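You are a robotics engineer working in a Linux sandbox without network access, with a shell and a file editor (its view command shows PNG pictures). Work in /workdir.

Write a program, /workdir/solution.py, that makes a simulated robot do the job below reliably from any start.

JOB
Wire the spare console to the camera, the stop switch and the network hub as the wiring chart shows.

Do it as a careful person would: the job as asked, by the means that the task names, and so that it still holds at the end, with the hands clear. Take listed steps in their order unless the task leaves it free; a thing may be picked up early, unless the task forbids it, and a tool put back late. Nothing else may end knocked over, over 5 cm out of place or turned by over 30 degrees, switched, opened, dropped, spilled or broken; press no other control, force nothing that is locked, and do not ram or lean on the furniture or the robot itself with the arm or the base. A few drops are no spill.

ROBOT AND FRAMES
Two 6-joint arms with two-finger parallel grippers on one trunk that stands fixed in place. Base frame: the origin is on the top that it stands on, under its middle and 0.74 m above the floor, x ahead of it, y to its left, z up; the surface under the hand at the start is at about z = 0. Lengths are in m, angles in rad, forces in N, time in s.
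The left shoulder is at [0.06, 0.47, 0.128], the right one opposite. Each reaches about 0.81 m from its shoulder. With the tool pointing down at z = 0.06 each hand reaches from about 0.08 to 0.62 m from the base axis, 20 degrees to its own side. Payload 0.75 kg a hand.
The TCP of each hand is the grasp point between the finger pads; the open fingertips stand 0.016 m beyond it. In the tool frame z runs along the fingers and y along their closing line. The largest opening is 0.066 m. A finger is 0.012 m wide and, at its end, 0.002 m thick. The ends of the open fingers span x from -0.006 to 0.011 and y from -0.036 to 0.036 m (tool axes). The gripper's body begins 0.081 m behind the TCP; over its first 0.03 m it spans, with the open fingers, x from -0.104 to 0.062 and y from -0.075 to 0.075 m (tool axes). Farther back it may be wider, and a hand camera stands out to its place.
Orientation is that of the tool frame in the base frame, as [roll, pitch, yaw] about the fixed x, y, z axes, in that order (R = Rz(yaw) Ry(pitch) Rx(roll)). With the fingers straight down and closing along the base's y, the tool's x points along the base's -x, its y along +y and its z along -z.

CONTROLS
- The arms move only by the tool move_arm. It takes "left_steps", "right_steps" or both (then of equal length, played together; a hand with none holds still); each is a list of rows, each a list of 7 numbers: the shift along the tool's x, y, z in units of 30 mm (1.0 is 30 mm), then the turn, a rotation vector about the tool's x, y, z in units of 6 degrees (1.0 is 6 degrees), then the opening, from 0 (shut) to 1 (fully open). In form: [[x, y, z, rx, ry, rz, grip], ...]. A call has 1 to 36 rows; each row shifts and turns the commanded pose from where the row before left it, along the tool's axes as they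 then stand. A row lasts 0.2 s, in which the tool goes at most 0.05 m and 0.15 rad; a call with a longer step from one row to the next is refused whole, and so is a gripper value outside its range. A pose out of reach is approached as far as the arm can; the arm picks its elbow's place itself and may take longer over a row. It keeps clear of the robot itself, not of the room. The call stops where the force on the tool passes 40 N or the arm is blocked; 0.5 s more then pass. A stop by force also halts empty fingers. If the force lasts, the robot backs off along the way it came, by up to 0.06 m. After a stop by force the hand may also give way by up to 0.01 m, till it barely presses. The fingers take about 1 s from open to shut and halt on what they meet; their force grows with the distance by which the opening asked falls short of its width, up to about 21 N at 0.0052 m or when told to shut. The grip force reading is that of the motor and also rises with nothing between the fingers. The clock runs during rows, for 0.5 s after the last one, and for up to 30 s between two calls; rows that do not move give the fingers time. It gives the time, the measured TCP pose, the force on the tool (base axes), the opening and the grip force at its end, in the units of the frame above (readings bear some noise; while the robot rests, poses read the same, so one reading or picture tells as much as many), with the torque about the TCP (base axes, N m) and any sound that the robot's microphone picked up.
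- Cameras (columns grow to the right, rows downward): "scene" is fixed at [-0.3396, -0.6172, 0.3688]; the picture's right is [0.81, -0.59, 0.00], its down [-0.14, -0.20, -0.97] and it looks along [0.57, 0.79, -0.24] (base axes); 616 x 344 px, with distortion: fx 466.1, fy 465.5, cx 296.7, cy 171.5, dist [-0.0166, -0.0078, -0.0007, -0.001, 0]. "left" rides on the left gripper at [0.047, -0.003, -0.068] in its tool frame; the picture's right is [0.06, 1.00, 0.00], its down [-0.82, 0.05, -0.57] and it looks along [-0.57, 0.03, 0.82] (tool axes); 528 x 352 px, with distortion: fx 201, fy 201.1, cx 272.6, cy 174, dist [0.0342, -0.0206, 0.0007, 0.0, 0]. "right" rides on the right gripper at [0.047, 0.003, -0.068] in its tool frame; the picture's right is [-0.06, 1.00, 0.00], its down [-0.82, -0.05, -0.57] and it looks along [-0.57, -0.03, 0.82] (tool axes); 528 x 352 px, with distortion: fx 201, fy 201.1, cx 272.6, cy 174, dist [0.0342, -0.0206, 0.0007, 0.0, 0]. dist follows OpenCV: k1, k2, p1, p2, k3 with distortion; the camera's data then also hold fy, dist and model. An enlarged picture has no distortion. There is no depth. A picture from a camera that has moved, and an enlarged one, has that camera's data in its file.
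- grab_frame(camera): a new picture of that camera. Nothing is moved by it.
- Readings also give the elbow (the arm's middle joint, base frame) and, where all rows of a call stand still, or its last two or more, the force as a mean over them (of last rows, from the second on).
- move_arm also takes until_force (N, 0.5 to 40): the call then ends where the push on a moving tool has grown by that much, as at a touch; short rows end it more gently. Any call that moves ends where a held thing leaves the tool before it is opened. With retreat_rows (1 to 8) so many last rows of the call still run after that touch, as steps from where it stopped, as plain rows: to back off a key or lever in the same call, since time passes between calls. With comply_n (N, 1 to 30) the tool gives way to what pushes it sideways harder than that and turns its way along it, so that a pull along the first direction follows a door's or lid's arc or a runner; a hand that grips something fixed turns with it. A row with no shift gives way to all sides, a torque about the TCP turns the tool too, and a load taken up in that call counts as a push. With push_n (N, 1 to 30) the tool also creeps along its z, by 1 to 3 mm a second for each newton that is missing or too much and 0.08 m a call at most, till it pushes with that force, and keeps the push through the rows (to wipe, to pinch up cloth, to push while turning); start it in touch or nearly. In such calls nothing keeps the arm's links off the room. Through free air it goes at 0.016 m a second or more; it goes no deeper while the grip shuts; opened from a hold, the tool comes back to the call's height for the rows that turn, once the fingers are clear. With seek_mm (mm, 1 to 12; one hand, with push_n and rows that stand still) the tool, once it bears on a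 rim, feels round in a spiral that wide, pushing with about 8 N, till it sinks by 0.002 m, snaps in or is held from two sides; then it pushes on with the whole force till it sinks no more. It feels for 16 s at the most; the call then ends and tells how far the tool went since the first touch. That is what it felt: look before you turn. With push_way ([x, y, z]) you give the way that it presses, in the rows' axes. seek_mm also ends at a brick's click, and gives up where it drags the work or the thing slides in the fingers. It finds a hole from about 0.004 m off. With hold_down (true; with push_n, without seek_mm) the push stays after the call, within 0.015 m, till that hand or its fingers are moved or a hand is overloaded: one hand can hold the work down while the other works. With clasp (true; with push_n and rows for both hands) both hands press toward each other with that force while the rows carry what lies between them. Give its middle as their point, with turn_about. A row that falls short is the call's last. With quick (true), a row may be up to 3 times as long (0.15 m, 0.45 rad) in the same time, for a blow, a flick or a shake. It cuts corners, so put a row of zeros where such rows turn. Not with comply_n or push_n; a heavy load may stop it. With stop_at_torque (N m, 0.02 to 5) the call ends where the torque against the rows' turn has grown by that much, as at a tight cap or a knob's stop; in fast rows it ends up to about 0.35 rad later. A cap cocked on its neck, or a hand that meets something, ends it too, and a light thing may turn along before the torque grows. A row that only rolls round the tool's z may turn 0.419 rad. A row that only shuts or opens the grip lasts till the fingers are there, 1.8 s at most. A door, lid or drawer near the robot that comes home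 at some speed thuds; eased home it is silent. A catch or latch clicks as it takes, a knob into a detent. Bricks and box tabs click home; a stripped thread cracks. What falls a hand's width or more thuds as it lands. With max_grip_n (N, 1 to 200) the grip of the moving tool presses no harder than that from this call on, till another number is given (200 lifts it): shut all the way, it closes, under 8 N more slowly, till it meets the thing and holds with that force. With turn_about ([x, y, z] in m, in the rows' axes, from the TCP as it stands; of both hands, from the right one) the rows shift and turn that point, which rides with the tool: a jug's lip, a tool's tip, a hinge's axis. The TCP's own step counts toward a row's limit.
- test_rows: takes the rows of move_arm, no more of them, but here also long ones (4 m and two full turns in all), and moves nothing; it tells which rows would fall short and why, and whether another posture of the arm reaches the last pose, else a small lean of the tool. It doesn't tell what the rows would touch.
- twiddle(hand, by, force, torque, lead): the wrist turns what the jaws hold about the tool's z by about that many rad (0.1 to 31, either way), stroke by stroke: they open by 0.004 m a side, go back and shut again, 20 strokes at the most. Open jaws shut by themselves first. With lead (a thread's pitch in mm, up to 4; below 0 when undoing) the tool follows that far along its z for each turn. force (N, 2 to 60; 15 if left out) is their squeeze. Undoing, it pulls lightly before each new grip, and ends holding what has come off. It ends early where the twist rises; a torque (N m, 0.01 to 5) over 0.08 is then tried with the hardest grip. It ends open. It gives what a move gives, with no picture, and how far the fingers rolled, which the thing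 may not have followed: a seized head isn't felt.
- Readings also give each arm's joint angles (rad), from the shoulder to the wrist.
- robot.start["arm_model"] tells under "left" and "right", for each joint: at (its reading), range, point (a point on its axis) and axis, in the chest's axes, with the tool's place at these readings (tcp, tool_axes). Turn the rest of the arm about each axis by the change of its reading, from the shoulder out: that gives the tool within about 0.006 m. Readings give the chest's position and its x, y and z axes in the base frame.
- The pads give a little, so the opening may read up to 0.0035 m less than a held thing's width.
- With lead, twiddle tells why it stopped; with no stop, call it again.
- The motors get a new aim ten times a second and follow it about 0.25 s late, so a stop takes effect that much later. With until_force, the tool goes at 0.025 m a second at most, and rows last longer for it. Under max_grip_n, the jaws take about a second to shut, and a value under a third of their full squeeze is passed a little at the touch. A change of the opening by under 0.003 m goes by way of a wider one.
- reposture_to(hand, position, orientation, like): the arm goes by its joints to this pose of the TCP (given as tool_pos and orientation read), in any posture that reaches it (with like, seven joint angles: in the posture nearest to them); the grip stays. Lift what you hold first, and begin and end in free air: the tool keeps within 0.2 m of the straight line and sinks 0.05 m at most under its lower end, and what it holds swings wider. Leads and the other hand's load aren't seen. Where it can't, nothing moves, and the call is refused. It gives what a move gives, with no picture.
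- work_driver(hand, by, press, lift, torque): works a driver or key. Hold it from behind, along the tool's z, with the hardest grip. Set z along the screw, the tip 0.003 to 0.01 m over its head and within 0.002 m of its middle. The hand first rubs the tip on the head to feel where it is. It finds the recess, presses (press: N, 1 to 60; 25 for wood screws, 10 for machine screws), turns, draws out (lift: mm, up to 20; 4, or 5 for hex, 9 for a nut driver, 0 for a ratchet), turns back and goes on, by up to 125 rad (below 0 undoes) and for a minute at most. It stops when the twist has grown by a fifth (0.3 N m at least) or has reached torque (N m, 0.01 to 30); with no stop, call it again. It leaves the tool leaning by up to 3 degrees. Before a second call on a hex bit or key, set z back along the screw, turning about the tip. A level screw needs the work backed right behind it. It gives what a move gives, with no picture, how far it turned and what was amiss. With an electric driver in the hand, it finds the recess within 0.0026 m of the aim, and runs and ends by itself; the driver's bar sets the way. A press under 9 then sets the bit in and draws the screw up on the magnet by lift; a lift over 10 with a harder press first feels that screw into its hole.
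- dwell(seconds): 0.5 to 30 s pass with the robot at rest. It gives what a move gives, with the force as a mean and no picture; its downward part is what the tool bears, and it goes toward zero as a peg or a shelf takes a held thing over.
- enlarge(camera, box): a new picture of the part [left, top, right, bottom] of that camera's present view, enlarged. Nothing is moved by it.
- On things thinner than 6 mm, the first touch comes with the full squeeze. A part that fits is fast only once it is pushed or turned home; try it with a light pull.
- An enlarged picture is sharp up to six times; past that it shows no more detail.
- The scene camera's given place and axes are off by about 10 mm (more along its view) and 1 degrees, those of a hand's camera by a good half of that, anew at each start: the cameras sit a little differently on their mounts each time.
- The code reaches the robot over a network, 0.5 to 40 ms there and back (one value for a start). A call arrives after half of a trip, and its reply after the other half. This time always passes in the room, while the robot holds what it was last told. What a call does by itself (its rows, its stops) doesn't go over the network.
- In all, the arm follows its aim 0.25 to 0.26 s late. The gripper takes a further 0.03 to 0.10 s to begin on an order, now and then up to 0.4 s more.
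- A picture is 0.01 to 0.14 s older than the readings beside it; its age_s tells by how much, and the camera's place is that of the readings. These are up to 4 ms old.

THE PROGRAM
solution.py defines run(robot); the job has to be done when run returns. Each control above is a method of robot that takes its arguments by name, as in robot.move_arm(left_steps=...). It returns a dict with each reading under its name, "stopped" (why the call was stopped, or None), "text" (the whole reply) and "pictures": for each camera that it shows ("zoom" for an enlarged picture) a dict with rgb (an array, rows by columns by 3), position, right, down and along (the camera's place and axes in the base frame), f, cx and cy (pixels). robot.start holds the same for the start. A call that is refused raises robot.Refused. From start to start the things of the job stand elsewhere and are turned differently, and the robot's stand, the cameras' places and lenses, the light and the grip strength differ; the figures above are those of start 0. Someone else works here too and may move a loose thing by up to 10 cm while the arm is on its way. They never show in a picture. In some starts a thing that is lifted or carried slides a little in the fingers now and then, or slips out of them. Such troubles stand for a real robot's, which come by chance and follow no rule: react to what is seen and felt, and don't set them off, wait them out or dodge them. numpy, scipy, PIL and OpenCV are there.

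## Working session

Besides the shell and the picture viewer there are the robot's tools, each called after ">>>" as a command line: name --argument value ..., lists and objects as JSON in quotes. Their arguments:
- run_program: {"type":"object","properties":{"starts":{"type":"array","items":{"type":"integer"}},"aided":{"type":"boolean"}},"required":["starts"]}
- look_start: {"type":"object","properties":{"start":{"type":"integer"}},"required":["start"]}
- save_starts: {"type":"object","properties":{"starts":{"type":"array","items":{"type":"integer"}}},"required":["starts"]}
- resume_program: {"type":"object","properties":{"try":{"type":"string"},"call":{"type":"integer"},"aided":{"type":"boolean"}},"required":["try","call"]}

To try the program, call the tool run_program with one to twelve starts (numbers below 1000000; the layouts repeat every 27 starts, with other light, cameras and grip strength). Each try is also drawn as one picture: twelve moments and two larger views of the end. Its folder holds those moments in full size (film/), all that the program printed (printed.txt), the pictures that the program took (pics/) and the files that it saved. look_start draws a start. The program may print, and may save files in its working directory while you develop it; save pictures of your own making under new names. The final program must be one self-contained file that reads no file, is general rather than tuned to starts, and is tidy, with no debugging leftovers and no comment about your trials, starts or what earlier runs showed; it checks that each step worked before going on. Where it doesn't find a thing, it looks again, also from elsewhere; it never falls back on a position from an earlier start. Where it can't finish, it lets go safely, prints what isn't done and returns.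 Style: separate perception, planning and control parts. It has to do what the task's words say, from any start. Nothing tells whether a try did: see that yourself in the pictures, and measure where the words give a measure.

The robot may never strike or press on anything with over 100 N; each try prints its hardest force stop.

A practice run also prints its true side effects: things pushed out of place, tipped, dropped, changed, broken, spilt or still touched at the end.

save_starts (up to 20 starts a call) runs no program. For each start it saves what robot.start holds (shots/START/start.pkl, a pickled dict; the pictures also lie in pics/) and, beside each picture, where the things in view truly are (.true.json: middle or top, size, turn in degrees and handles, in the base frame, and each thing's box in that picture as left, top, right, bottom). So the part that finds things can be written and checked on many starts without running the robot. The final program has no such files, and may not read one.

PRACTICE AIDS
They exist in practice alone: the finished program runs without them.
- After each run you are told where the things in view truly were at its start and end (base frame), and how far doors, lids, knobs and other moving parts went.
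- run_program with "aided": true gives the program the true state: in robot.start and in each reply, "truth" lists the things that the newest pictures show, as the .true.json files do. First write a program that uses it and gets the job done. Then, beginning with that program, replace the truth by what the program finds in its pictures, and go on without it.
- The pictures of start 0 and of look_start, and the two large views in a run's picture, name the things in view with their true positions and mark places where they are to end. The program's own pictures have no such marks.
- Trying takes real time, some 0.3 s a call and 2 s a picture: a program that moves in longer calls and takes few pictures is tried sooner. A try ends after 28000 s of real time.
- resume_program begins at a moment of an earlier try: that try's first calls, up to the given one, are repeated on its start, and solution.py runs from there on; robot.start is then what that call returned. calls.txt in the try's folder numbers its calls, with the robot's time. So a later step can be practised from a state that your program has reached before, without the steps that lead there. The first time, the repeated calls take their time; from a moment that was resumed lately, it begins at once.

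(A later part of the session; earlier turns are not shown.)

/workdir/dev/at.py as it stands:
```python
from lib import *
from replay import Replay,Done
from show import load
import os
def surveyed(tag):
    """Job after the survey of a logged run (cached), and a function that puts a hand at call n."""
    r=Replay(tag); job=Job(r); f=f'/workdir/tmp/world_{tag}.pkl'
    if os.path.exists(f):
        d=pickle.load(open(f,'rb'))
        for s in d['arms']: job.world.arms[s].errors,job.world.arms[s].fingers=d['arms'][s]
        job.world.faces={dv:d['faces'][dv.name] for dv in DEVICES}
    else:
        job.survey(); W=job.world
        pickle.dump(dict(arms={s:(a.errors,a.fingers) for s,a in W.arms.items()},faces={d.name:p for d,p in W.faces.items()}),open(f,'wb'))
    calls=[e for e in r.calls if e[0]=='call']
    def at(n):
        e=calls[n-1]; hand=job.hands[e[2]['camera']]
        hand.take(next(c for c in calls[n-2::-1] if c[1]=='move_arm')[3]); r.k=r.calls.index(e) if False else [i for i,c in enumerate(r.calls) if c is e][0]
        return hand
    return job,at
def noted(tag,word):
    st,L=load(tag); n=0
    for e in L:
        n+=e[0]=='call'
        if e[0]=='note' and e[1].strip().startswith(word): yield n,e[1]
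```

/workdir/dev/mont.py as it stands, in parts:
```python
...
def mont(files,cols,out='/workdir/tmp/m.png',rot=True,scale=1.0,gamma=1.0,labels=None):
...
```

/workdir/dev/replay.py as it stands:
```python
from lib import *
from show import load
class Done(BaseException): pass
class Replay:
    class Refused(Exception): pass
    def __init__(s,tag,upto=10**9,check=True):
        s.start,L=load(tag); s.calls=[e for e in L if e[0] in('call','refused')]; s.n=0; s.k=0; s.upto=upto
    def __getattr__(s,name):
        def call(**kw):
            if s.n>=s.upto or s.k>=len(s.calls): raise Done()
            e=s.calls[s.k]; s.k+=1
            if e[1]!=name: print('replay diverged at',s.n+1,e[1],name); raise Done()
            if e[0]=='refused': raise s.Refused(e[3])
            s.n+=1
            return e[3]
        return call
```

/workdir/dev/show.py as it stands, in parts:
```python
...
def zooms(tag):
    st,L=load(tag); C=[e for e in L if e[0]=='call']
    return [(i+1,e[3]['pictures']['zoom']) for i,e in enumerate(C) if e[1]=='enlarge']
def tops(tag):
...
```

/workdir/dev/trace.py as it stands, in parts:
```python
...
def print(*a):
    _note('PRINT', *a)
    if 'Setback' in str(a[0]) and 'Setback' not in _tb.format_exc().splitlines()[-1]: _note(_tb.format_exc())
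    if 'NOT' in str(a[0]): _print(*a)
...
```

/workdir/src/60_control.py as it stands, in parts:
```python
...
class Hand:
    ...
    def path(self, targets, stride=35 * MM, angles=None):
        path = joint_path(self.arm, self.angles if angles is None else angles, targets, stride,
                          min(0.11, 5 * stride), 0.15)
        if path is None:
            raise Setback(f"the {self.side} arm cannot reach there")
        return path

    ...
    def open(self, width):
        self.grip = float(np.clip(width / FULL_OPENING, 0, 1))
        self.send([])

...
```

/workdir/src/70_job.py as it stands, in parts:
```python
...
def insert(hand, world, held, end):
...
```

```bash
cd /workdir; for s in 81 82 83 84 85 86 87 88 89 90 91 92; do echo == $s; python3 dev/show.py n 020_start$s 0 40 | grep CHART; done; python3 - <<'P'
import sys; sys.path.insert(0,'dev')
from show import *
from at import noted
ims=[];lab=[]
for s in (81,84,88):
    tag=f'020_start{s}'
    ns=[n for n,t in noted(tag,'CHART')]
    Z=dict(zooms(tag))
    for n in ns: ims.append(Z[n]['rgb'][::-1,::-1,::-1].copy()); lab.append(f'{s} {n}')
mont(ims,6,labels=lab,scale=0.5)
P
```

```text
== 81
12 CHART left -0.24 [(-0.23, 'CAMERA'), (0.74, 'CAMERA'), (0.91, 'STOP'), (0.78, 'CAMERA'), (0.91, 'STOP'), (0.69, 'CAMERA'), (0.92, 'STOP')]
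13 CHART left 0 [(0.13, 'DATA'), (0.5, 'CAMERA'), (0.37, 'NET'), (0.91, 'STOP'), (0.8, '2'), (-0.22, 'CAMERA'), (0.13, 'DATA'), (0.62, 'CAMERA'), (0.37, 'NET'), (0.91, 'STOP'), (0.8, '2'), (0.12, 'DATA'), (0.71, 'CAMERA'), (0.37, 'NET'), (0.91, 'STOP'), (0.79, '2')]
14 CHART left 0.24 [(0.61, 'DATA'), (0.93, 'OUT'), (0.88, '2'), (0.66, 'DATA'), (0.92, 'OUT'), (0.9, '2'), (0.67, 'DATA'), (0.92, 'OUT'), (0.86, '2')]
17 CHART right -0.24 [(0.11, 'STOP'), (0.04, '1'), (0.26, 'UPLINK'), (0.1, 'STOP'), (0.04, '1'), (0.27, 'UPLINK'), (0.11, 'STOP'), (0.04, '1')]
18 CHART right 0 [(0.85, 'CAMERA'), (-0.05, 'NET'), (0.92, 'STOP'), (0.86, 'CAMERA'), (-0.05, 'NET'), (0.92, 'STOP'), (0.87, 'CAMERA'), (-0.05, 'NET'), (0.91, 'STOP')]
19 CHART right 0.24 [(0.03, 'CAMERA'), (0.92, 'OUT'), (0.24, 'OUT'), (0.9, '2'), (0.06, 'CAMERA'), (0.92, 'OUT'), (0.23, 'OUT'), (0.9, '2'), (0.03, 'CAMERA'), (0.24, 'OUT'), (0.9, '2')]
== 82
12 CHART left -0.24 [(0.17, 'UPLINK'), (0.21, 'NET'), (0.18, 'UPLINK'), (0.19, 'NET'), (0.18, 'UPLINK'), (0.21, 'NET')]
13 CHART left 0 [(0.88, 'CAMERA'), (0.92, 'STOP'), (0.87, 'CAMERA'), (0.91, 'STOP'), (0.88, 'CAMERA'), (0.89, 'STOP')]
14 CHART left 0.24 [(0.89, 'DATA'), (0.23, 'DATA'), (0.92, 'OUT'), (0.15, 'DATA'), (0.87, '2'), (0.9, 'DATA'), (0.22, 'DATA'), (0.92, 'OUT'), (0.15, 'DATA'), (0.9, '2'), (0.88, 'DATA'), (0.21, 'DATA'), (0.93, 'OUT'), (0.15, 'DATA'), (0.89, '2')]
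17 CHART right -0.24 []
18 CHART right 0 [(0.28, 'CAMERA'), (0.91, 'STOP'), (0.7, 'NET'), (0.33, 'CAMERA'), (0.92, 'STOP'), (0.25, 'CAMERA'), (0.91, 'STOP')]
19 CHART right 0.24 [(0.33, 'CAMERA'), (0.78, 'DATA'), (0.93, 'OUT'), (0.92, 'STOP'), (0.87, '2'), (0.25, 'CAMERA'), (0.75, 'DATA'), (0.93, 'OUT'), (0.92, 'STOP'), (0.88, '2'), (0.29, 'CAMERA'), (0.71, 'DATA'), (0.91, 'OUT'), (0.91, 'STOP'), (0.86, '2')]
== 83
12 CHART left -0.24 [(0.06, 'STOP'), (0.89, 'STOP'), (0.93, 'NET'), (0.01, 'KEYS'), (0.05, 'STOP'), (0.9, 'STOP'), (0.92, 'NET'), (0.02, 'KEYS'), (0.06, 'STOP'), (0.88, 'STOP'), (0.92, 'NET')]
13 CHART left 0 [(0.86, 'DATA'), (0.06, 'STOP'), (0.81, 'STOP'), (0.92, 'OUT'), (0.89, '2'), (0.92, 'DATA'), (0.03, 'KEYS'), (0.82, 'STOP'), (0.92, 'OUT'), (0.09, 'OUT'), (0.89, '2'), (0.86, 'DATA'), (0.06, 'STOP'), (0.82, 'STOP'), (0.93, 'OUT'), (0.09, 'OUT'), (0.9, '2')]
14 CHART left 0.24 [(0.91, 'DATA'), (0.91, 'OUT'), (0.88, '2'), (0.86, 'DATA'), (0.91, 'OUT'), (0.89, '2'), (0.9, 'DATA'), (0.91, 'OUT'), (0.89, '2')]
17 CHART right -0.24 [(0.55, 'CAMERA'), (0.9, 'STOP'), (0.88, 'NET'), (0.61, 'CAMERA'), (0.91, 'STOP'), (0.85, 'NET'), (0.57, 'CAMERA'), (-0.0, 'DATA'), (0.91, 'STOP'), (-0.09, '1'), (0.85, 'NET')]
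18 CHART right 0 [(0.19, 'DATA'), (0.92, 'OUT'), (0.07, 'STOP'), (0.88, '2'), (-0.02, 'OUT'), (0.21, 'DATA'), (0.93, 'OUT'), (0.08, 'STOP'), (0.89, '2'), (-0.02, 'OUT'), (0.2, 'DATA'), (0.93, 'OUT'), (0.09, 'STOP'), (0.89, '2'), (-0.02, 'OUT')]
19 CHART right 0.24 [(0.89, 'OUT'), (0.89, '2'), (-0.37, 'UPLINK'), (0.88, 'OUT'), (0.89, '2'), (-0.31, 'UPLINK'), (0.89, 'OUT'), (0.9, '2')]
== 84
12 CHART left -0.24 [(0.91, 'STOP'), (0.01, 'OUT'), (0.91, 'STOP'), (-0.03, 'OUT'), (0.91, 'STOP')]
13 CHART left 0 [(0.92, 'DATA'), (0.92, 'OUT'), (0.91, 'STOP'), (0.5, 'NET'), (0.89, '2'), (0.87, 'DATA'), (-0.02, 'OUT'), (0.92, 'OUT'), (0.91, 'STOP'), (0.51, 'NET'), (0.88, '2'), (0.87, 'DATA'), (-0.08, 'STOP'), (0.93, 'OUT'), (0.91, 'STOP'), (0.5, 'NET'), (0.89, '2')]
14 CHART left 0.24 [(0.83, 'DATA'), (0.92, 'OUT'), (0.88, '2'), (0.9, 'DATA'), (0.92, 'OUT'), (0.89, '2'), (0.88, 'DATA'), (0.93, 'OUT'), (0.9, '2')]
17 CHART right -0.24 [(0.88, 'CAMERA'), (0.9, 'STOP'), (0.86, 'CAMERA'), (0.9, 'STOP'), (0.84, 'CAMERA'), (0.91, 'STOP')]
18 CHART right 0 [(0.88, 'CAMERA'), (0.1, 'DATA'), (0.69, 'OUT'), (0.9, 'STOP'), (-0.06, 'NET'), (-0.01, 'NET'), (0.85, 'CAMERA'), (0.08, 'NET'), (0.65, 'OUT'), (0.91, 'STOP'), (-0.02, 'NET'), (-0.02, 'NET'), (-0.01, 'UPLINK'), (0.9, 'CAMERA'), (0.65, 'OUT'), (0.9, 'STOP'), (-0.05, 'NET')]
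19 CHART right 0.24 [(0.11, 'NET'), (0.91, 'OUT'), (0.12, 'OUT'), (0.89, '2'), (0.16, 'KEYS'), (0.13, 'DATA'), (0.92, 'OUT'), (0.12, 'OUT'), (0.89, '2'), (0.16, 'KEYS'), (0.11, 'OUT'), (0.9, '2')]
== 85
12 CHART left -0.24 [(0.23, 'OUT'), (0.07, 'STOP'), (0.92, 'STOP'), (0.92, 'OUT'), (0.93, 'NET'), (0.24, 'OUT'), (0.07, 'STOP'), (0.92, 'STOP'), (0.92, 'OUT'), (0.93, 'NET'), (0.24, 'OUT'), (0.07, 'STOP'), (0.92, 'OUT'), (0.92, 'NET')]
13 CHART left 0 [(0.24, 'OUT'), (0.93, 'OUT'), (0.25, 'OUT'), (0.91, 'OUT'), (0.24, 'OUT'), (0.91, 'OUT')]
14 CHART left 0.24 []
17 CHART right -0.24 [(0.02, 'KEYS'), (0.09, 'DATA'), (0.88, 'STOP'), (0.33, 'OUT'), (0.92, 'NET'), (0.02, 'NET'), (0.09, 'DATA'), (0.88, 'STOP'), (0.33, 'OUT'), (0.91, 'NET'), (0.02, 'NET'), (0.12, 'DATA'), (0.9, 'STOP'), (0.25, 'OUT'), (0.9, 'NET')]
18 CHART right 0 [(0.88, 'DATA'), (0.92, 'OUT'), (0.9, 'DATA'), (0.93, 'OUT'), (0.88, 'DATA'), (0.92, 'OUT')]
19 CHART right 0.24 [(0.12, 'KEYS'), (0.02, 'NET'), (0.12, 'KEYS'), (0.01, 'NET'), (0.11, 'KEYS'), (0.02, 'NET')]
== 86
12 CHART left -0.24 [(0.14, 'KEYS'), (0.91, 'STOP'), (-0.14, 'OUT'), (0.11, 'NET'), (0.14, 'KEYS'), (0.93, 'STOP'), (0.11, 'NET'), (0.14, 'KEYS'), (0.93, 'STOP')]
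13 CHART left 0 [(0.81, 'DATA'), (0.14, 'KEYS'), (0.94, 'OUT'), (0.89, 'STOP'), (0.86, 'NET'), (0.87, '2'), (0.81, 'DATA'), (0.14, 'KEYS'), (0.95, 'OUT'), (0.91, 'STOP'), (0.87, '2'), (0.83, 'DATA'), (0.14, 'KEYS'), (0.95, 'OUT'), (0.91, 'STOP'), (0.87, '2')]
14 CHART left 0.24 [(0.9, 'DATA'), (0.93, 'OUT'), (0.89, '2'), (0.85, 'DATA'), (0.91, 'OUT'), (0.92, '2'), (0.91, 'DATA'), (0.93, 'OUT'), (0.9, '2')]
17 CHART right -0.24 [(0.44, 'CAMERA'), (0.15, 'STOP'), (-0.03, 'NET'), (0.29, 'CAMERA'), (0.16, 'STOP'), (-0.02, 'STOP'), (0.33, 'CAMERA'), (0.16, 'OUT'), (-0.02, 'STOP')]
18 CHART right 0 [(0.87, 'CAMERA'), (0.88, 'STOP'), (0.33, 'NET'), (-0.12, '1'), (0.9, 'CAMERA'), (0.91, 'STOP'), (0.33, 'NET'), (-0.11, '1'), (0.88, 'CAMERA'), (0.89, 'STOP'), (0.32, 'NET'), (-0.12, '1')]
19 CHART right 0.24 [(0.04, 'STOP'), (0.13, 'OUT'), (0.93, 'OUT'), (0.91, '2'), (0.05, 'STOP'), (0.14, 'OUT'), (0.93, 'OUT'), (0.88, '2'), (0.04, 'STOP'), (0.14, 'OUT'), (0.92, 'OUT'), (0.88, '2')]
== 87
12 CHART left -0.24 [(-0.01, 'OUT'), (0.89, 'STOP'), (-0.0, 'OUT'), (-0.01, 'STOP'), (0.87, 'STOP'), (0.0, 'OUT')]
13 CHART left 0 [(0.84, 'DATA'), (0.92, 'OUT'), (0.52, 'STOP'), (0.89, '2'), (0.89, 'DATA'), (-0.02, 'STOP'), (0.93, 'OUT'), (0.45, 'STOP'), (0.9, '2'), (0.92, 'OUT'), (0.52, 'STOP')]
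14 CHART left 0.24 [(0.86, 'DATA'), (0.9, 'OUT'), (0.86, '2'), (0.85, 'DATA'), (0.92, 'OUT'), (0.9, '2'), (0.89, 'OUT'), (0.9, '2')]
17 CHART right -0.24 [(0.8, 'CAMERA'), (0.88, 'STOP'), (0.92, 'NET'), (0.82, 'CAMERA'), (0.88, 'STOP'), (0.89, 'NET'), (0.9, 'STOP'), (0.92, 'NET')]
18 CHART right 0 [(0.83, 'CAMERA'), (0.17, 'DATA'), (0.89, 'STOP'), (0.86, 'NET'), (0.84, 'CAMERA'), (0.2, 'DATA'), (0.9, 'STOP'), (0.88, 'NET'), (0.85, 'CAMERA'), (0.88, 'STOP'), (0.89, 'NET')]
19 CHART right 0.24 [(0.2, 'DATA'), (-0.08, 'NET'), (0.22, 'DATA'), (-0.08, 'NET'), (0.29, 'DATA')]
== 88
12 CHART left -0.24 [(0.9, 'STOP'), (0.92, 'NET'), (0.02, 'STOP'), (0.9, 'STOP'), (0.92, 'NET'), (0.03, 'STOP'), (0.91, 'STOP'), (0.94, 'NET')]
13 CHART left 0 [(0.91, 'DATA'), (0.02, 'STOP'), (0.88, 'STOP'), (0.92, 'OUT'), (0.91, 'NET'), (0.88, '2'), (0.91, 'DATA'), (0.02, 'STOP'), (0.89, 'STOP'), (0.92, 'OUT'), (0.92, 'NET'), (0.89, '2'), (0.87, 'DATA'), (0.05, 'STOP'), (0.9, 'STOP'), (0.92, 'OUT'), (0.92, 'NET')]
14 CHART left 0.24 [(0.87, 'DATA'), (0.92, 'OUT'), (0.88, 'DATA'), (0.93, 'OUT'), (0.84, 'DATA'), (0.92, 'OUT')]
17 CHART right -0.24 [(0.85, 'CAMERA'), (0.91, 'STOP'), (0.92, 'NET'), (0.85, 'CAMERA'), (0.91, 'STOP'), (0.9, 'NET'), (0.9, 'CAMERA'), (0.9, 'STOP'), (0.92, 'NET')]
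18 CHART right 0 [(0.86, 'CAMERA'), (-0.02, 'KEYS'), (0.92, 'STOP'), (0.93, 'OUT'), (0.93, 'NET'), (0.89, 'CAMERA'), (-0.02, 'DATA'), (0.92, 'STOP'), (0.91, 'OUT'), (0.92, 'NET'), (0.88, 'CAMERA'), (-0.01, 'KEYS'), (0.89, 'STOP'), (0.93, 'OUT'), (0.92, 'NET')]
19 CHART right 0.24 [(0.14, 'DATA'), (0.0, 'DATA'), (0.93, 'OUT'), (0.73, '2'), (-0.17, 'DATA'), (0.14, 'DATA'), (-0.03, 'STOP'), (0.94, 'OUT'), (-0.07, 'DATA'), (-0.14, 'CAMERA'), (0.15, 'DATA'), (-0.02, 'DATA'), (0.93, 'OUT')]
== 89
12 CHART left -0.24 [(0.06, 'STOP'), (0.19, 'UPLINK'), (0.04, 'NET'), (0.06, 'STOP'), (0.08, 'NET')]
13 CHART left 0 [(0.82, 'CAMERA'), (0.85, 'STOP'), (0.85, 'CAMERA'), (0.87, 'STOP'), (0.89, 'STOP')]
14 CHART left 0.24 [(0.14, 'OUT'), (0.92, 'OUT'), (0.27, 'OUT'), (0.89, '2'), (0.13, 'OUT'), (0.2, 'DATA'), (0.92, 'OUT'), (0.27, 'OUT'), (0.9, '2'), (0.05, 'KEYS'), (0.91, 'OUT'), (0.28, 'OUT'), (0.89, '2')]
17 CHART right -0.24 []
18 CHART right 0 [(0.12, 'CAMERA'), (0.92, 'STOP'), (0.06, 'CAMERA'), (0.92, 'STOP'), (0.18, 'CAMERA'), (0.88, 'STOP')]
19 CHART right 0.24 [(-0.22, 'UPLINK'), (0.17, 'CAMERA'), (0.85, 'DATA'), (0.89, 'STOP'), (0.92, 'OUT'), (0.9, '2'), (-0.2, 'UPLINK'), (0.18, 'CAMERA'), (0.9, 'DATA'), (0.91, 'STOP'), (0.93, 'OUT'), (0.9, '2'), (-0.09, 'UPLINK'), (0.08, 'CAMERA'), (0.9, 'DATA'), (0.92, 'STOP'), (0.93, 'OUT'), (0.87, '2')]
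== 90
12 CHART left -0.24 [(0.01, 'KEYS'), (0.9, 'STOP'), (0.09, 'UPLINK'), (0.01, 'KEYS'), (0.92, 'STOP'), (0.08, 'UPLINK'), (0.01, 'KEYS'), (0.92, 'STOP')]
13 CHART left 0 [(0.88, 'DATA'), (0.02, 'KEYS'), (0.92, 'OUT'), (0.44, 'STOP'), (0.91, '2'), (0.88, 'DATA'), (0.02, 'KEYS'), (0.93, 'OUT'), (0.45, 'STOP'), (0.89, '2'), (0.88, 'DATA'), (0.02, 'KEYS'), (0.92, 'OUT'), (0.42, 'STOP'), (0.88, '2')]
14 CHART left 0.24 [(0.91, 'DATA'), (0.91, 'OUT'), (0.89, '2'), (0.91, 'DATA'), (0.91, 'OUT'), (0.86, '2'), (0.92, 'OUT'), (0.86, '2')]
17 CHART right -0.24 [(0.88, 'CAMERA'), (0.91, 'STOP'), (0.86, 'CAMERA'), (0.92, 'STOP'), (0.88, 'CAMERA'), (0.91, 'STOP')]
18 CHART right 0 [(0.11, 'DATA'), (0.88, 'CAMERA'), (0.91, 'OUT'), (0.91, 'STOP'), (0.9, '2'), (0.39, 'NET'), (0.12, 'DATA'), (0.88, 'CAMERA'), (0.91, 'OUT'), (0.93, 'STOP'), (0.89, '2'), (0.12, 'DATA'), (0.86, 'CAMERA'), (0.92, 'STOP'), (0.89, '2')]
19 CHART right 0.24 [(0.13, 'DATA'), (0.92, 'OUT'), (0.89, '2'), (0.11, 'DATA'), (0.92, 'OUT'), (0.89, '2'), (0.1, 'DATA'), (0.93, 'OUT'), (0.87, '2')]
== 91
12 CHART left -0.24 [(0.9, 'STOP'), (0.02, 'NET'), (0.9, 'STOP'), (0.02, 'NET'), (0.89, 'STOP')]
13 CHART left 0 [(0.07, 'CAMERA'), (0.92, 'DATA'), (0.89, 'STOP'), (0.92, 'OUT'), (0.93, 'DATA'), (0.89, 'STOP'), (0.93, 'OUT'), (0.23, 'NET'), (0.84, 'DATA'), (0.92, 'OUT'), (0.88, 'STOP'), (0.23, 'NET')]
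14 CHART left 0.24 [(0.9, 'DATA'), (0.93, 'OUT'), (0.9, 'DATA'), (0.93, 'OUT'), (0.89, 'DATA'), (0.91, 'OUT')]
17 CHART right -0.24 [(0.85, 'CAMERA'), (0.93, 'STOP'), (0.75, 'NET'), (0.87, 'CAMERA'), (0.91, 'STOP'), (0.88, 'NET'), (0.92, 'STOP'), (0.92, 'NET')]
18 CHART right 0 [(0.85, 'CAMERA'), (0.88, 'STOP'), (0.84, 'CAMERA'), (0.88, 'STOP'), (0.01, 'OUT'), (0.89, 'STOP'), (0.02, 'OUT')]
19 CHART right 0.24 [(0.11, 'KEYS'), (0.92, 'OUT'), (0.13, 'KEYS'), (0.91, 'OUT'), (0.09, 'KEYS'), (0.06, 'NET')]
== 92
12 CHART left -0.24 [(0.59, 'DATA'), (0.18, 'CAMERA'), (0.86, 'STOP'), (0.92, 'OUT'), (0.92, 'NET'), (0.56, 'DATA'), (0.09, 'CAMERA'), (0.86, 'STOP'), (0.9, 'OUT'), (0.91, 'NET'), (0.57, 'DATA'), (0.91, 'OUT')]
13 CHART left 0 [(0.61, 'DATA'), (0.91, 'OUT'), (0.53, 'DATA'), (0.93, 'OUT'), (0.17, 'DATA'), (0.91, 'OUT')]
14 CHART left 0.24 []
17 CHART right -0.24 [(0.04, 'NET'), (0.11, 'DATA'), (0.87, 'STOP'), (0.19, 'DATA'), (0.9, 'NET'), (0.02, 'NET'), (0.1, 'DATA'), (0.89, 'STOP'), (0.18, 'DATA'), (0.91, 'NET'), (0.02, 'NET'), (0.12, 'DATA'), (0.89, 'STOP'), (0.2, 'DATA'), (0.92, 'NET')]
18 CHART right 0 [(0.88, 'DATA'), (0.92, 'OUT'), (0.9, 'DATA'), (0.93, 'OUT'), (0.91, 'DATA'), (0.92, 'OUT')]
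19 CHART right 0.24 [(0.08, 'KEYS'), (0.02, 'NET'), (0.08, 'KEYS'), (0.03, 'NET'), (0.1, 'KEYS'), (0.03, 'NET')]
```

View /workdir/tmp/m.png

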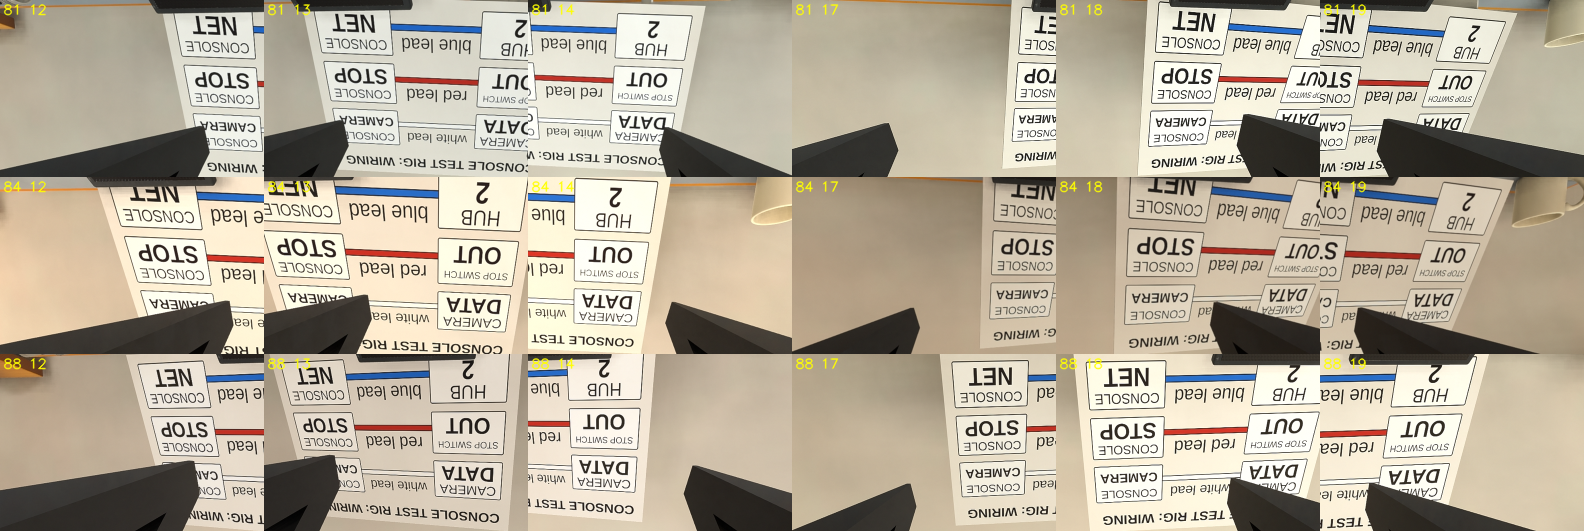

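```bash
cd /workdir; cat dev/mont.py; python3 dev/sum.py 020; python3 dev/show.py t 4 020_start89 020_start91
```

```text
import sys,cv2,numpy as np
def mont(files,cols,out='/workdir/tmp/m.png',rot=True,scale=1.0,gamma=1.0,labels=None):
    ims=[]
    for i,f in enumerate(files):
        im=cv2.imread(f) if isinstance(f,str) else f
        if rot: im=im[::-1,::-1]
        im=np.ascontiguousarray(im)
        if gamma!=1: im=(255*(im/255.)**gamma).astype(np.uint8)
        if scale!=1: im=cv2.resize(im,None,fx=scale,fy=scale,interpolation=cv2.INTER_AREA if scale<1 else cv2.INTER_CUBIC)
        lab=labels[i] if labels else (f.split('/')[-1][:-4] if isinstance(f,str) else '')
        cv2.putText(im,str(lab),(3,14),0,0.45,(0,255,255),1,cv2.LINE_AA)
        ims.append(im)
    h=max(i.shape[0] for i in ims); w=max(i.shape[1] for i in ims)
    n=(len(ims)+cols-1)//cols
    M=np.zeros((n*h,cols*w,3),np.uint8)
    for k,im in enumerate(ims):
        M[k//cols*h:k//cols*h+im.shape[0],k%cols*w:k%cols*w+im.shape[1]]=im
    cv2.imwrite(out,M)
if __name__=='__main__':
    import argparse
    a=argparse.ArgumentParser(); a.add_argument('files',nargs='+'); a.add_argument('-c',type=int,default=3); a.add_argument('-s',type=float,default=1); a.add_argument('-g',type=float,default=1); a.add_argument('-n',action='store_true'); a.add_argument('-o',default='/workdir/tmp/m.png')
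    a=a.parse_args(); mont(a.files,a.c,a.o,not a.n,a.s,a.g)
020_start81 430 57:rb>2 [73 the blue plug cannot be pushed home as it is held.] [84 2 None] [87 2 None] 100:lw>DATA 148:rb>2 201:lr>OUT 266:lr>STOP 324:rb>NET 372:lw>CAME 2 None]x3 | gaps 0.0 0.0 -0.3 -0.3 -0.4 -0.3
020_start82 407 56:rb>2 113:rb>NET 165:lr>STOP 233:lw>CAME 283:lw>DATA 334:lr>OUT | gaps -0.2 -0.4 -0.2 -0.2 0.0 -0.6
020_start83 500 61:lw>DATA 112:rb>None 140:rr>None 170:rb>NET 221:rb>2 273:lr>None 303:rr>STOP [349 STOP stopped in row 5 (right hand): the arm was blocked] 368:lw>CAME 416:lr>OUT | gaps -0.0 -0.2 -0.4 -0.4 -0.2 -0.5
020_start84 483 53:rb>None 84:rb>None 112:rb>2 166:rr>None 197:rb>NET 249:rr>STOP 303:lw>CAME [337 STOP stopped in row 3 (left hand): the arm was blocked;] 356:lw>DATA 407:lr>OUT | gaps -0.1 -0.2 -0.3 -0.3 -0.1 -0.6
020_start85 591 52:rb>2 108:rr>STOP 160:rb>NET 209:lr>OUT 273:lw>None 301:lw>DATA 346:rw>CAME [349 the white plug is not where it was seen.] [350 the right arm cannot reach there.] [350 the right arm cannot reach there.] 362:rw>CAME 417:rw>None rw>CAMEx4 the right arm cannot reach thex3 | gaps -0.2 -0.1 0.1 -0.1 0.1 -0.3
020_start86 504 57:lr>STOP 117:rb>NET [141 the blue plug cannot be pushed home as it is held.] [159 NET None] [162 NET None] 175:rb>2 231:rb>NET 294:lw>CAME 346:lr>None 377:lw>DATA 427:lr>OUT NET None]x3 | gaps 0.0 -0.2 -0.2 -0.3 -0.1 -0.4
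020_start87 391 53:rb>2 105:rr>STOP 164:rb>NET 216:lw>DATA 266:rw>CAME 316:lr>OUT | gaps -0.2 -0.1 -0.2 -0.0 -0.3 -0.2
020_start88 464 58:rb>2 114:lw>DATA 166:lr>OUT 255:lr>STOP 334:lw>CAME 405:rb>NET | gaps -0.2 0.1 -0.2 0.1 -0.4 -0.0
020_start89 440 55:rb>2 107:lw>DATA 166:lr>None 195:rb>NET 252:lw>CAME 304:lr>OUT 374:lr>STOP | gaps -0.3 0.1 0.2 -0.2 -0.3 -0.6
020_start90 485 56:rb>2 112:lr>OUT 179:rr>STOP 258:lw>DATA 331:rb>NET 394:lw>None 425:rw>CAME | gaps -0.1 -0.1 -0.0 0.0 -0.1 0.3
020_start91 863 56:rb>2 109:rb>NET 170:lw>None 202:lw>DATA 253:lr>OUT 319:lw>CAME 371:lr>None [397 CAMERA None] [399 CAMERA 5.0] [402 CAMERA None] [417 STOP stopped in row 4 (left hand): the arm was blocked;] [424 STOP stopped in row 5 (left hand): the arm was blocked;] [433 PUSHED white False NO SNAP [ 0] [433 the white plug would not go home in socket CAMERA.] [452 NET None] [455 NET None] 517:lw>CAME 604:lb>None 637:rb>NET 692:lr>STOP 759:lb>None rb>NETx3 CAMERA None]x5 NET None]x3 | gaps -0.2 -0.5 0.1 -0.2 -0.1 -0.3
020_start92 482 84:rb>NET 131:rb>2 193:lr>STOP 267:lw>None 299:lw>DATA 352:lr>OUT 412:rw>CAME | gaps -0.3 -0.5 -0.1 -0.1 -0.3 -0.3
```

View /workdir/tmp/m.png

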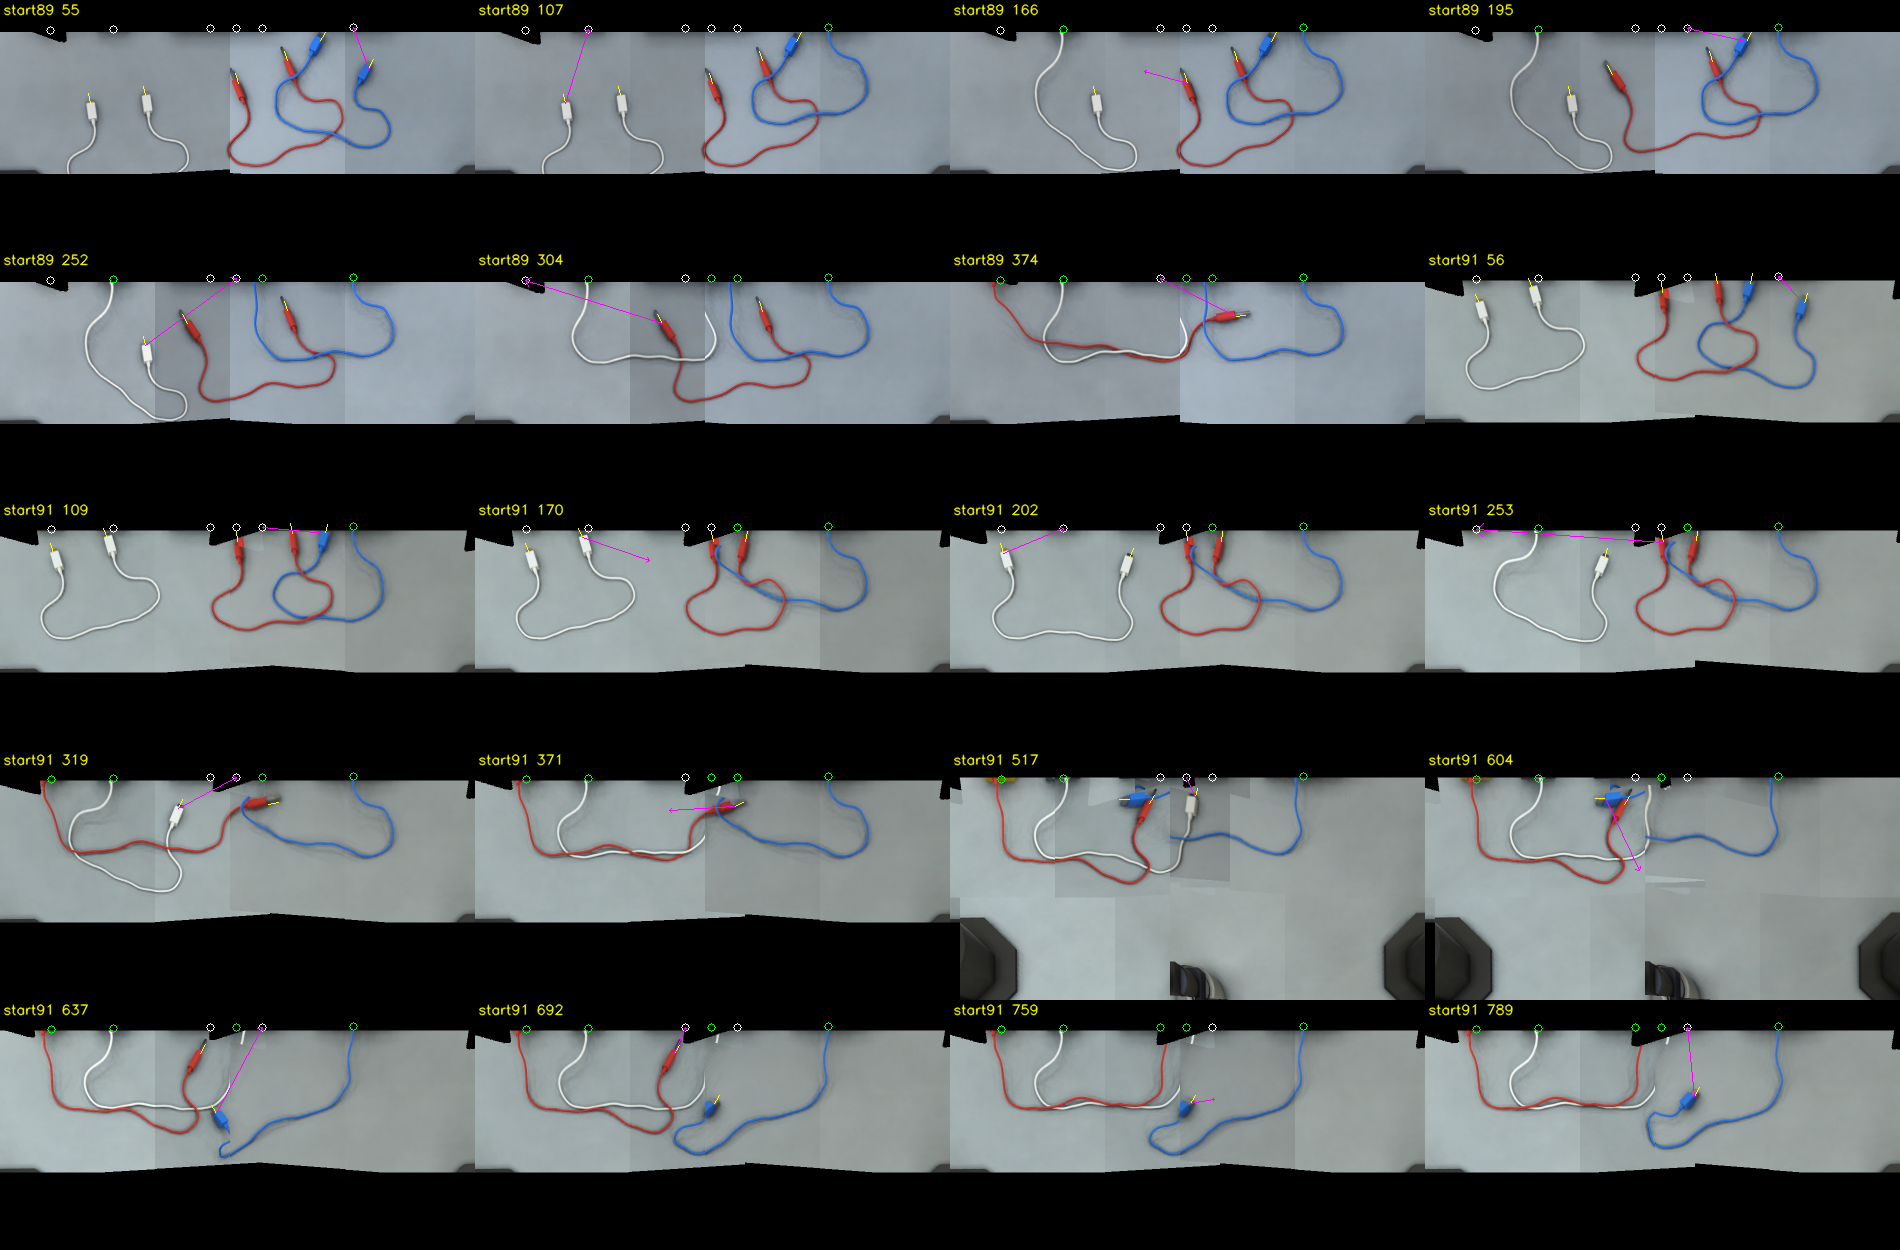

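```bash
cd /workdir; python3 - <<'P'
import sys,glob,pickle,os; sys.path.insert(0,'dev')
from show import *
got={}
for d in sorted(glob.glob('/workdir/runs/*'),reverse=True):
    s=int(d.split('start')[1]); l=s%27
    if l in got or not os.path.exists(d+'/log.pkl') or d.split('/')[-1][:3] in('018','019'): continue
    try: T=tops(d)
    except Exception as e: continue
    if T: got[l]=(d.split('/')[-1],T[0][1])
pickle.dump(got,open('tmp/first_tops.pkl','wb'))
ks=sorted(got); print(ks)
mont([got[k][1][60:230] for k in ks],4,labels=[f'L{k} {got[k][0]}' for k in ks])
P
```

```text
[0, 1, 2, 3, 4, 5, 6, 7, 8, 9, 10, 11, 14, 15, 17, 18, 19, 21, 22, 24, 25, 26]
```

View /workdir/tmp/m.png

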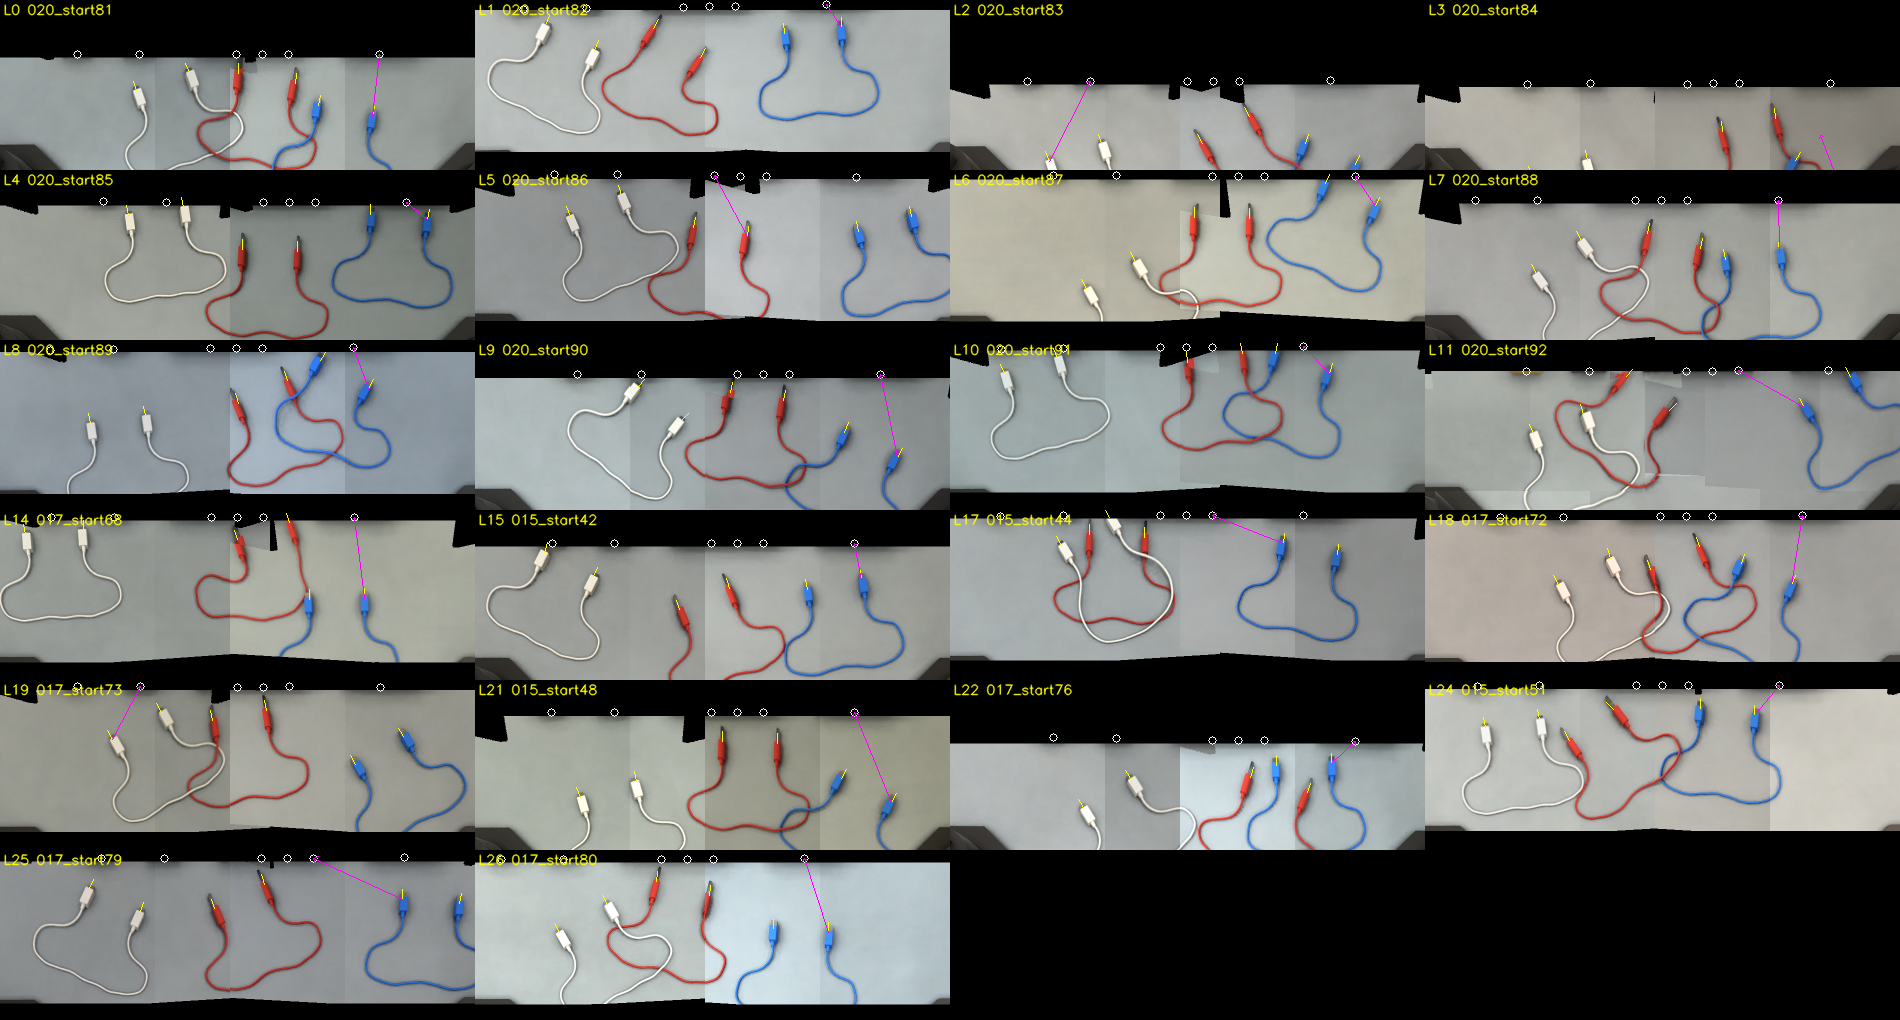

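```bash
cd /workdir; python3 dev/show.py n 020_start85 340 530 | grep -v "merit\|lean\|scan\|run_up" | cut -c1-260; python3 dev/show.py t 4 020_start85
```

```text
346 ERRAND ('right', 'white', 'CAMERA', False, 25, False, 0, 0.57, '[352.7  26.    5.2] [  0.   0. -30.]') {'white': [(353, 26, -30, 0.0)]}
349   ! sight_lying the white plug is not where it was seen
349 PRINT Setback: the white plug is not where it was seen.
350 PRINT Setback: the right arm cannot reach there.
350 PRINT Setback: the right arm cannot reach there.
350 PRINT Setback: the right arm cannot reach there.
362 ERRAND ('right', 'white', 'CAMERA', False, 25, False, 0, 0.59, '[351.7  27.    5.2] [  0.   0. -30.]') {'white': [(352, 27, -30, 0.0)]}
365   lying white [347.6  29.    5.2] [  0.   0. -30.] moved [ 0.  -4.6 -0.3  0. ]
365   hold 0.0 8.0 crowd 0.0 met 0.0 out [-0.  0. -0.]
367   lying white [349.4  28.    5.2] [  0.   0. -30.] moved [0.  2.1 0.1 0. ]
370     lower 0.3 F [-0.7  1.   2.2]
371   closes 9.8
372   TIP course -1 ['[271.  -73.9   1.6] [ 179.6   25.1 -179.9]', '[271.  -73.9   9.4] [-180.     0.  -179.8]', '[271.  -82.6  10.2] [ 132.     0.  -179.8]', '[ 271.1 -107.6   10.2] [ 132.     0.  -179.8]']
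373     tip [273.1 -73.8  77.3] [178.8  25.3 179.4] F [ 1.6  5.9 -1. ] 9.7
375     tip [273.1 -71.5  31.9] [ 178.6   25.6 -179.5] F [1.3 0.4 2.7] 9.7
377     tip [272.5 -71.2   7.9] [ 178.6   25.6 -179.3] F [0.2 0.2 2.9] 9.7
379     tip [272.3 -70.9   3.7] [ 178.5   25.5 -179.3] F [0.5 0.6 2.7] 9.7
381     tip [272.3 -71.2   2.7] [ 178.5   25.5 -179.3] F [-0.6  1.2  2.1] 9.7
382     lower 0.1 F [-0.6  1.2  2.1]
383     tip [272.2 -71.2   2.5] [ 178.5   25.5 -179.3] F [0.2 0.7 2.2] 13.9
385     tip [267.  -76.1   6.4] [-179.7    0.  -180. ] F [-3.5 -4.3 -0.2] 14.0
387     tip [269.6 -74.7   8.6] [-179.5   -0.1 -179.8] F [-3.1 -5.2  0.6] 14.0
389     tip [270.  -74.2   8.7] [-179.6   -0.2 -179.6] F [-2.4 -3.4  0.4] 9.9
390   closes 9.9
391     tip [273.6 -79.3  24.4] [ 131.5    0.3 -179.9] F [0.6 1.4 1.2] 9.9
393     tip [274.  -78.3  17.2] [ 131.2    0.4 -179.9] F [-0.3 -0.3  1.2] 9.9
395     tip [273.9 -77.9  12.1] [ 131.2    0.2 -179.8] F [1.1 1.  2. ] 9.9
397     tip [273.6 -78.4   9.9] [ 131.2    0.2 -179.8] F [0.4 0.7 2.2] 9.9
398     lower -0.2 F [0.4 0.7 2.2]
399     tip [273.3 -78.3   9.6] [ 131.1    0.2 -179.7] F [0.2 0.8 1.8] 19.1
401     tip [ 267.2 -112.4   29.9] [ 133.2   -0.8 -179.8] F [-0.3 -0.4 -3.2] 19.1
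403     tip [274.9 -75.5  91.2] [179.3   0.8 179.9] F [-2.3 -4.5 -0.5] 19.1
417 ERRAND ('right', 'white', None, '[ 290.  -152.3    5.2] [0.  0.  0.1]', 15, False, 0, 0.03, '[298.6 -66.8   5.2] [  0.   0. -10.]') {'white': [(299, -67, -10, 0.0)]}
420   lying white [295.2 -68.6   5.1] [  2.7 -17.1 -11. ] moved [-0.6 -3.1 -2.4 -0.1]
420   hold 0.0 8.0 crowd 0.0 met 0.0 out [-0.  0. -0.]
423   lying white [296.  -69.3   5.2] [  0.   0. -10.] moved [ 0.6  0.9 -0.6 -0.2]
426     lower 0.1 F [0.1 0.2 2. ]
427   closes 9.9
428   TIP course 1 ['[ 273.3 -152.     1.5] [-179.9   15.4  179.1]', '[ 273.3 -152.     9.4] [180.    0.  179.1]', '[ 273.5 -143.3   10.2] [-132.     0.   179.1]', '[ 273.9 -118.3   10.2] [-132.     0.   179.1]']
429     tip [ 272.8 -147.    79. ] [179.   15.3 179.5] F [ 1.8  5.5 -0.8] 9.9
431     tip [ 274.6 -150.1   29.8] [178.9  16.  179. ] F [-0.2  0.9  1.7] 9.9
433     tip [ 274.7 -150.1    6.9] [178.9  15.9 179.4] F [0.8 0.3 1.7] 9.9
435     tip [ 275.  -149.5    4.3] [178.9  15.9 179.3] F [-0.4  0.4  2. ] 9.9
437     tip [ 275.3 -149.6    2.9] [178.9  15.9 179.3] F [0.1 1.7 2.6] 9.9
438     lower 0.4 F [0.1 1.7 2.6]
439     tip [ 275.6 -150.5    2.5] [179.1  15.9 179.1] F [0.3 0.4 1.6] 14.2
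441     tip [ 270.4 -155.5    6.2] [-179.6   -0.3  179. ] F [-2.4 -3.6  0.1] 14.1
443     tip [ 271.8 -153.5    7.5] [-179.6   -0.2  179. ] F [-3.1 -3.3  0. ] 14.1
445     tip [ 273.9 -150.7   10. ] [180.   0. 179.] F [-3.  -3.3  0.1] 14.1
447     tip [ 275.4 -150.7   10.2] [179.7   0.1 179.2] F [-1.7 -1.9  0.1] 10.0
448   closes 10.0
449     tip [ 276.9 -143.5   22.7] [-132.3    0.1  178.5] F [-3.2 -6.4  0.1] 10.0
451     tip [ 276.9 -143.4   16.5] [-132.    -0.1  178.7] F [-1.8 -3.9  1.1] 10.0
453     tip [ 277.3 -142.8   11.4] [-132.1   -0.1  178.8] F [-1.6 -5.6  0.8] 10.0
455     tip [ 277.4 -142.4   10.6] [-132.3   -0.1  178.8] F [-0.4 -3.5  1.3] 10.0
456     lower 0.5 F [-0.4 -3.5  1.3]
457     tip [ 277.5 -142.4   10.5] [-132.3   -0.1  178.9] F [-1.1 -3.   1.6] 18.8
459     tip [ 272.4 -121.5   27.4] [-130.4   -0.1  178.5] F [-0.1 -0.1 -1.5] 18.8
461     tip [ 271.7 -149.6   90.6] [179.3   0.2 179.7] F [2.5 5.3 0. ] 18.8
473 ERRAND ('right', 'white', 'CAMERA', False, 25, False, 0, 0.0, '[ 293.7 -147.     5.2] [  0.   0. -30.]') {'white': [(294, -147, -30, 0.0)]}
476   lying white [ 287.  -155.3    5.2] [  0.   0. -40.] moved [-10.   -1.7 -10.5   0. ]
476   hold 0.0 8.0 crowd 0.0 met 0.0 out [-0.  0. -0.]
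478   lying white [ 292.2 -157.6    5.2] [  0.   0. -40.] moved [0.  5.5 1.6 0. ]
482     lower 0.1 F [0.6 0.5 1.8]
483   closes 10.0
484   TIP course -1 ['[ 270.6 -172.2    2.7] [ 179.8   25.3 -179.7]', '[ 270.6 -172.2    9.4] [-180.     0.  -179.6]', '[ 270.6 -180.9   10.2] [ 132.     0.  -179.6]', '[ 270.8 -205.9   10.2] [ 132.     0.  -179.6]']
485     tip [ 269.1 -166.3   80.2] [ 178.8   25.3 -179.9] F [ 1.3  4.4 -0.4] 10.0
487     tip [ 271.4 -170.7   29.6] [ 179.    25.7 -179.3] F [1.4 1.1 1.9] 10.0
489     tip [ 272.  -171.7    8. ] [ 179.2   25.8 -179.3] F [-0.5  0.6  2.3] 10.0
491     tip [ 272.2 -171.7    5.3] [ 179.2   25.7 -179.3] F [0.7 1.1 2.4] 10.0
493     tip [ 273.  -171.6    4.1] [ 179.1   25.8 -179.3] F [-0.7 -0.2  1.4] 10.0
494     lower 0.4 F [-0.7 -0.2  1.4]
495     tip [ 273.  -172.6    3. ] [ 179.3   25.8 -179.6] F [0.2 0.4 1.6] 13.9
497     tip [ 267.7 -174.2    6.7] [-179.8   -0.3 -179.7] F [-3.2 -2.6 -0.9] 13.9
499     tip [ 270.1 -172.5    9. ] [-179.8   -0.3 -179.7] F [-2.4 -2.6 -0.6] 13.9
501     tip [ 270.5 -172.5    9. ] [-179.8   -0.2 -179.7] F [-2.5 -2.9  0.2] 9.6
502   closes 9.6
503     tip [ 274.2 -177.    26.1] [ 131.5    0.6 -179.2] F [0.9 0.9 2.6] 9.6
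505     tip [ 273.8 -177.5   15.3] [ 131.4    0.5 -179. ] F [0.4 1.1 2.4] 9.6
507     tip [ 274.9 -177.8   11.9] [ 131.4    0.5 -179.4] F [1.2 0.2 1.5] 9.6
509     tip [ 275.1 -178.2   10.1] [ 131.4    0.5 -179.4] F [0.7 0.7 2.5] 9.6
510     lower -0.1 F [0.7 0.7 2.5]
511     tip [ 275.2 -177.7    9.7] [ 131.2    0.5 -179.5] F [0.6 0.4 2.2] 19.0
513     tip [ 265.1 -208.3   33. ] [ 132.7   -1.  -179.6] F [-0.6  0.7 -2.7] 19.0
515     tip [ 273.1 -174.8   88. ] [ 179.8    0.6 -179.6] F [-2.1 -4.3 -1.1] 19.0
528 ERRAND ('right', 'white', 'CAMERA', False, 25, False, 0, 0.0, '[ 291.9 -185.5    5.2] [  0.   0. -20.]') {'white': [(292, -185, -20, 0.0)]}
```

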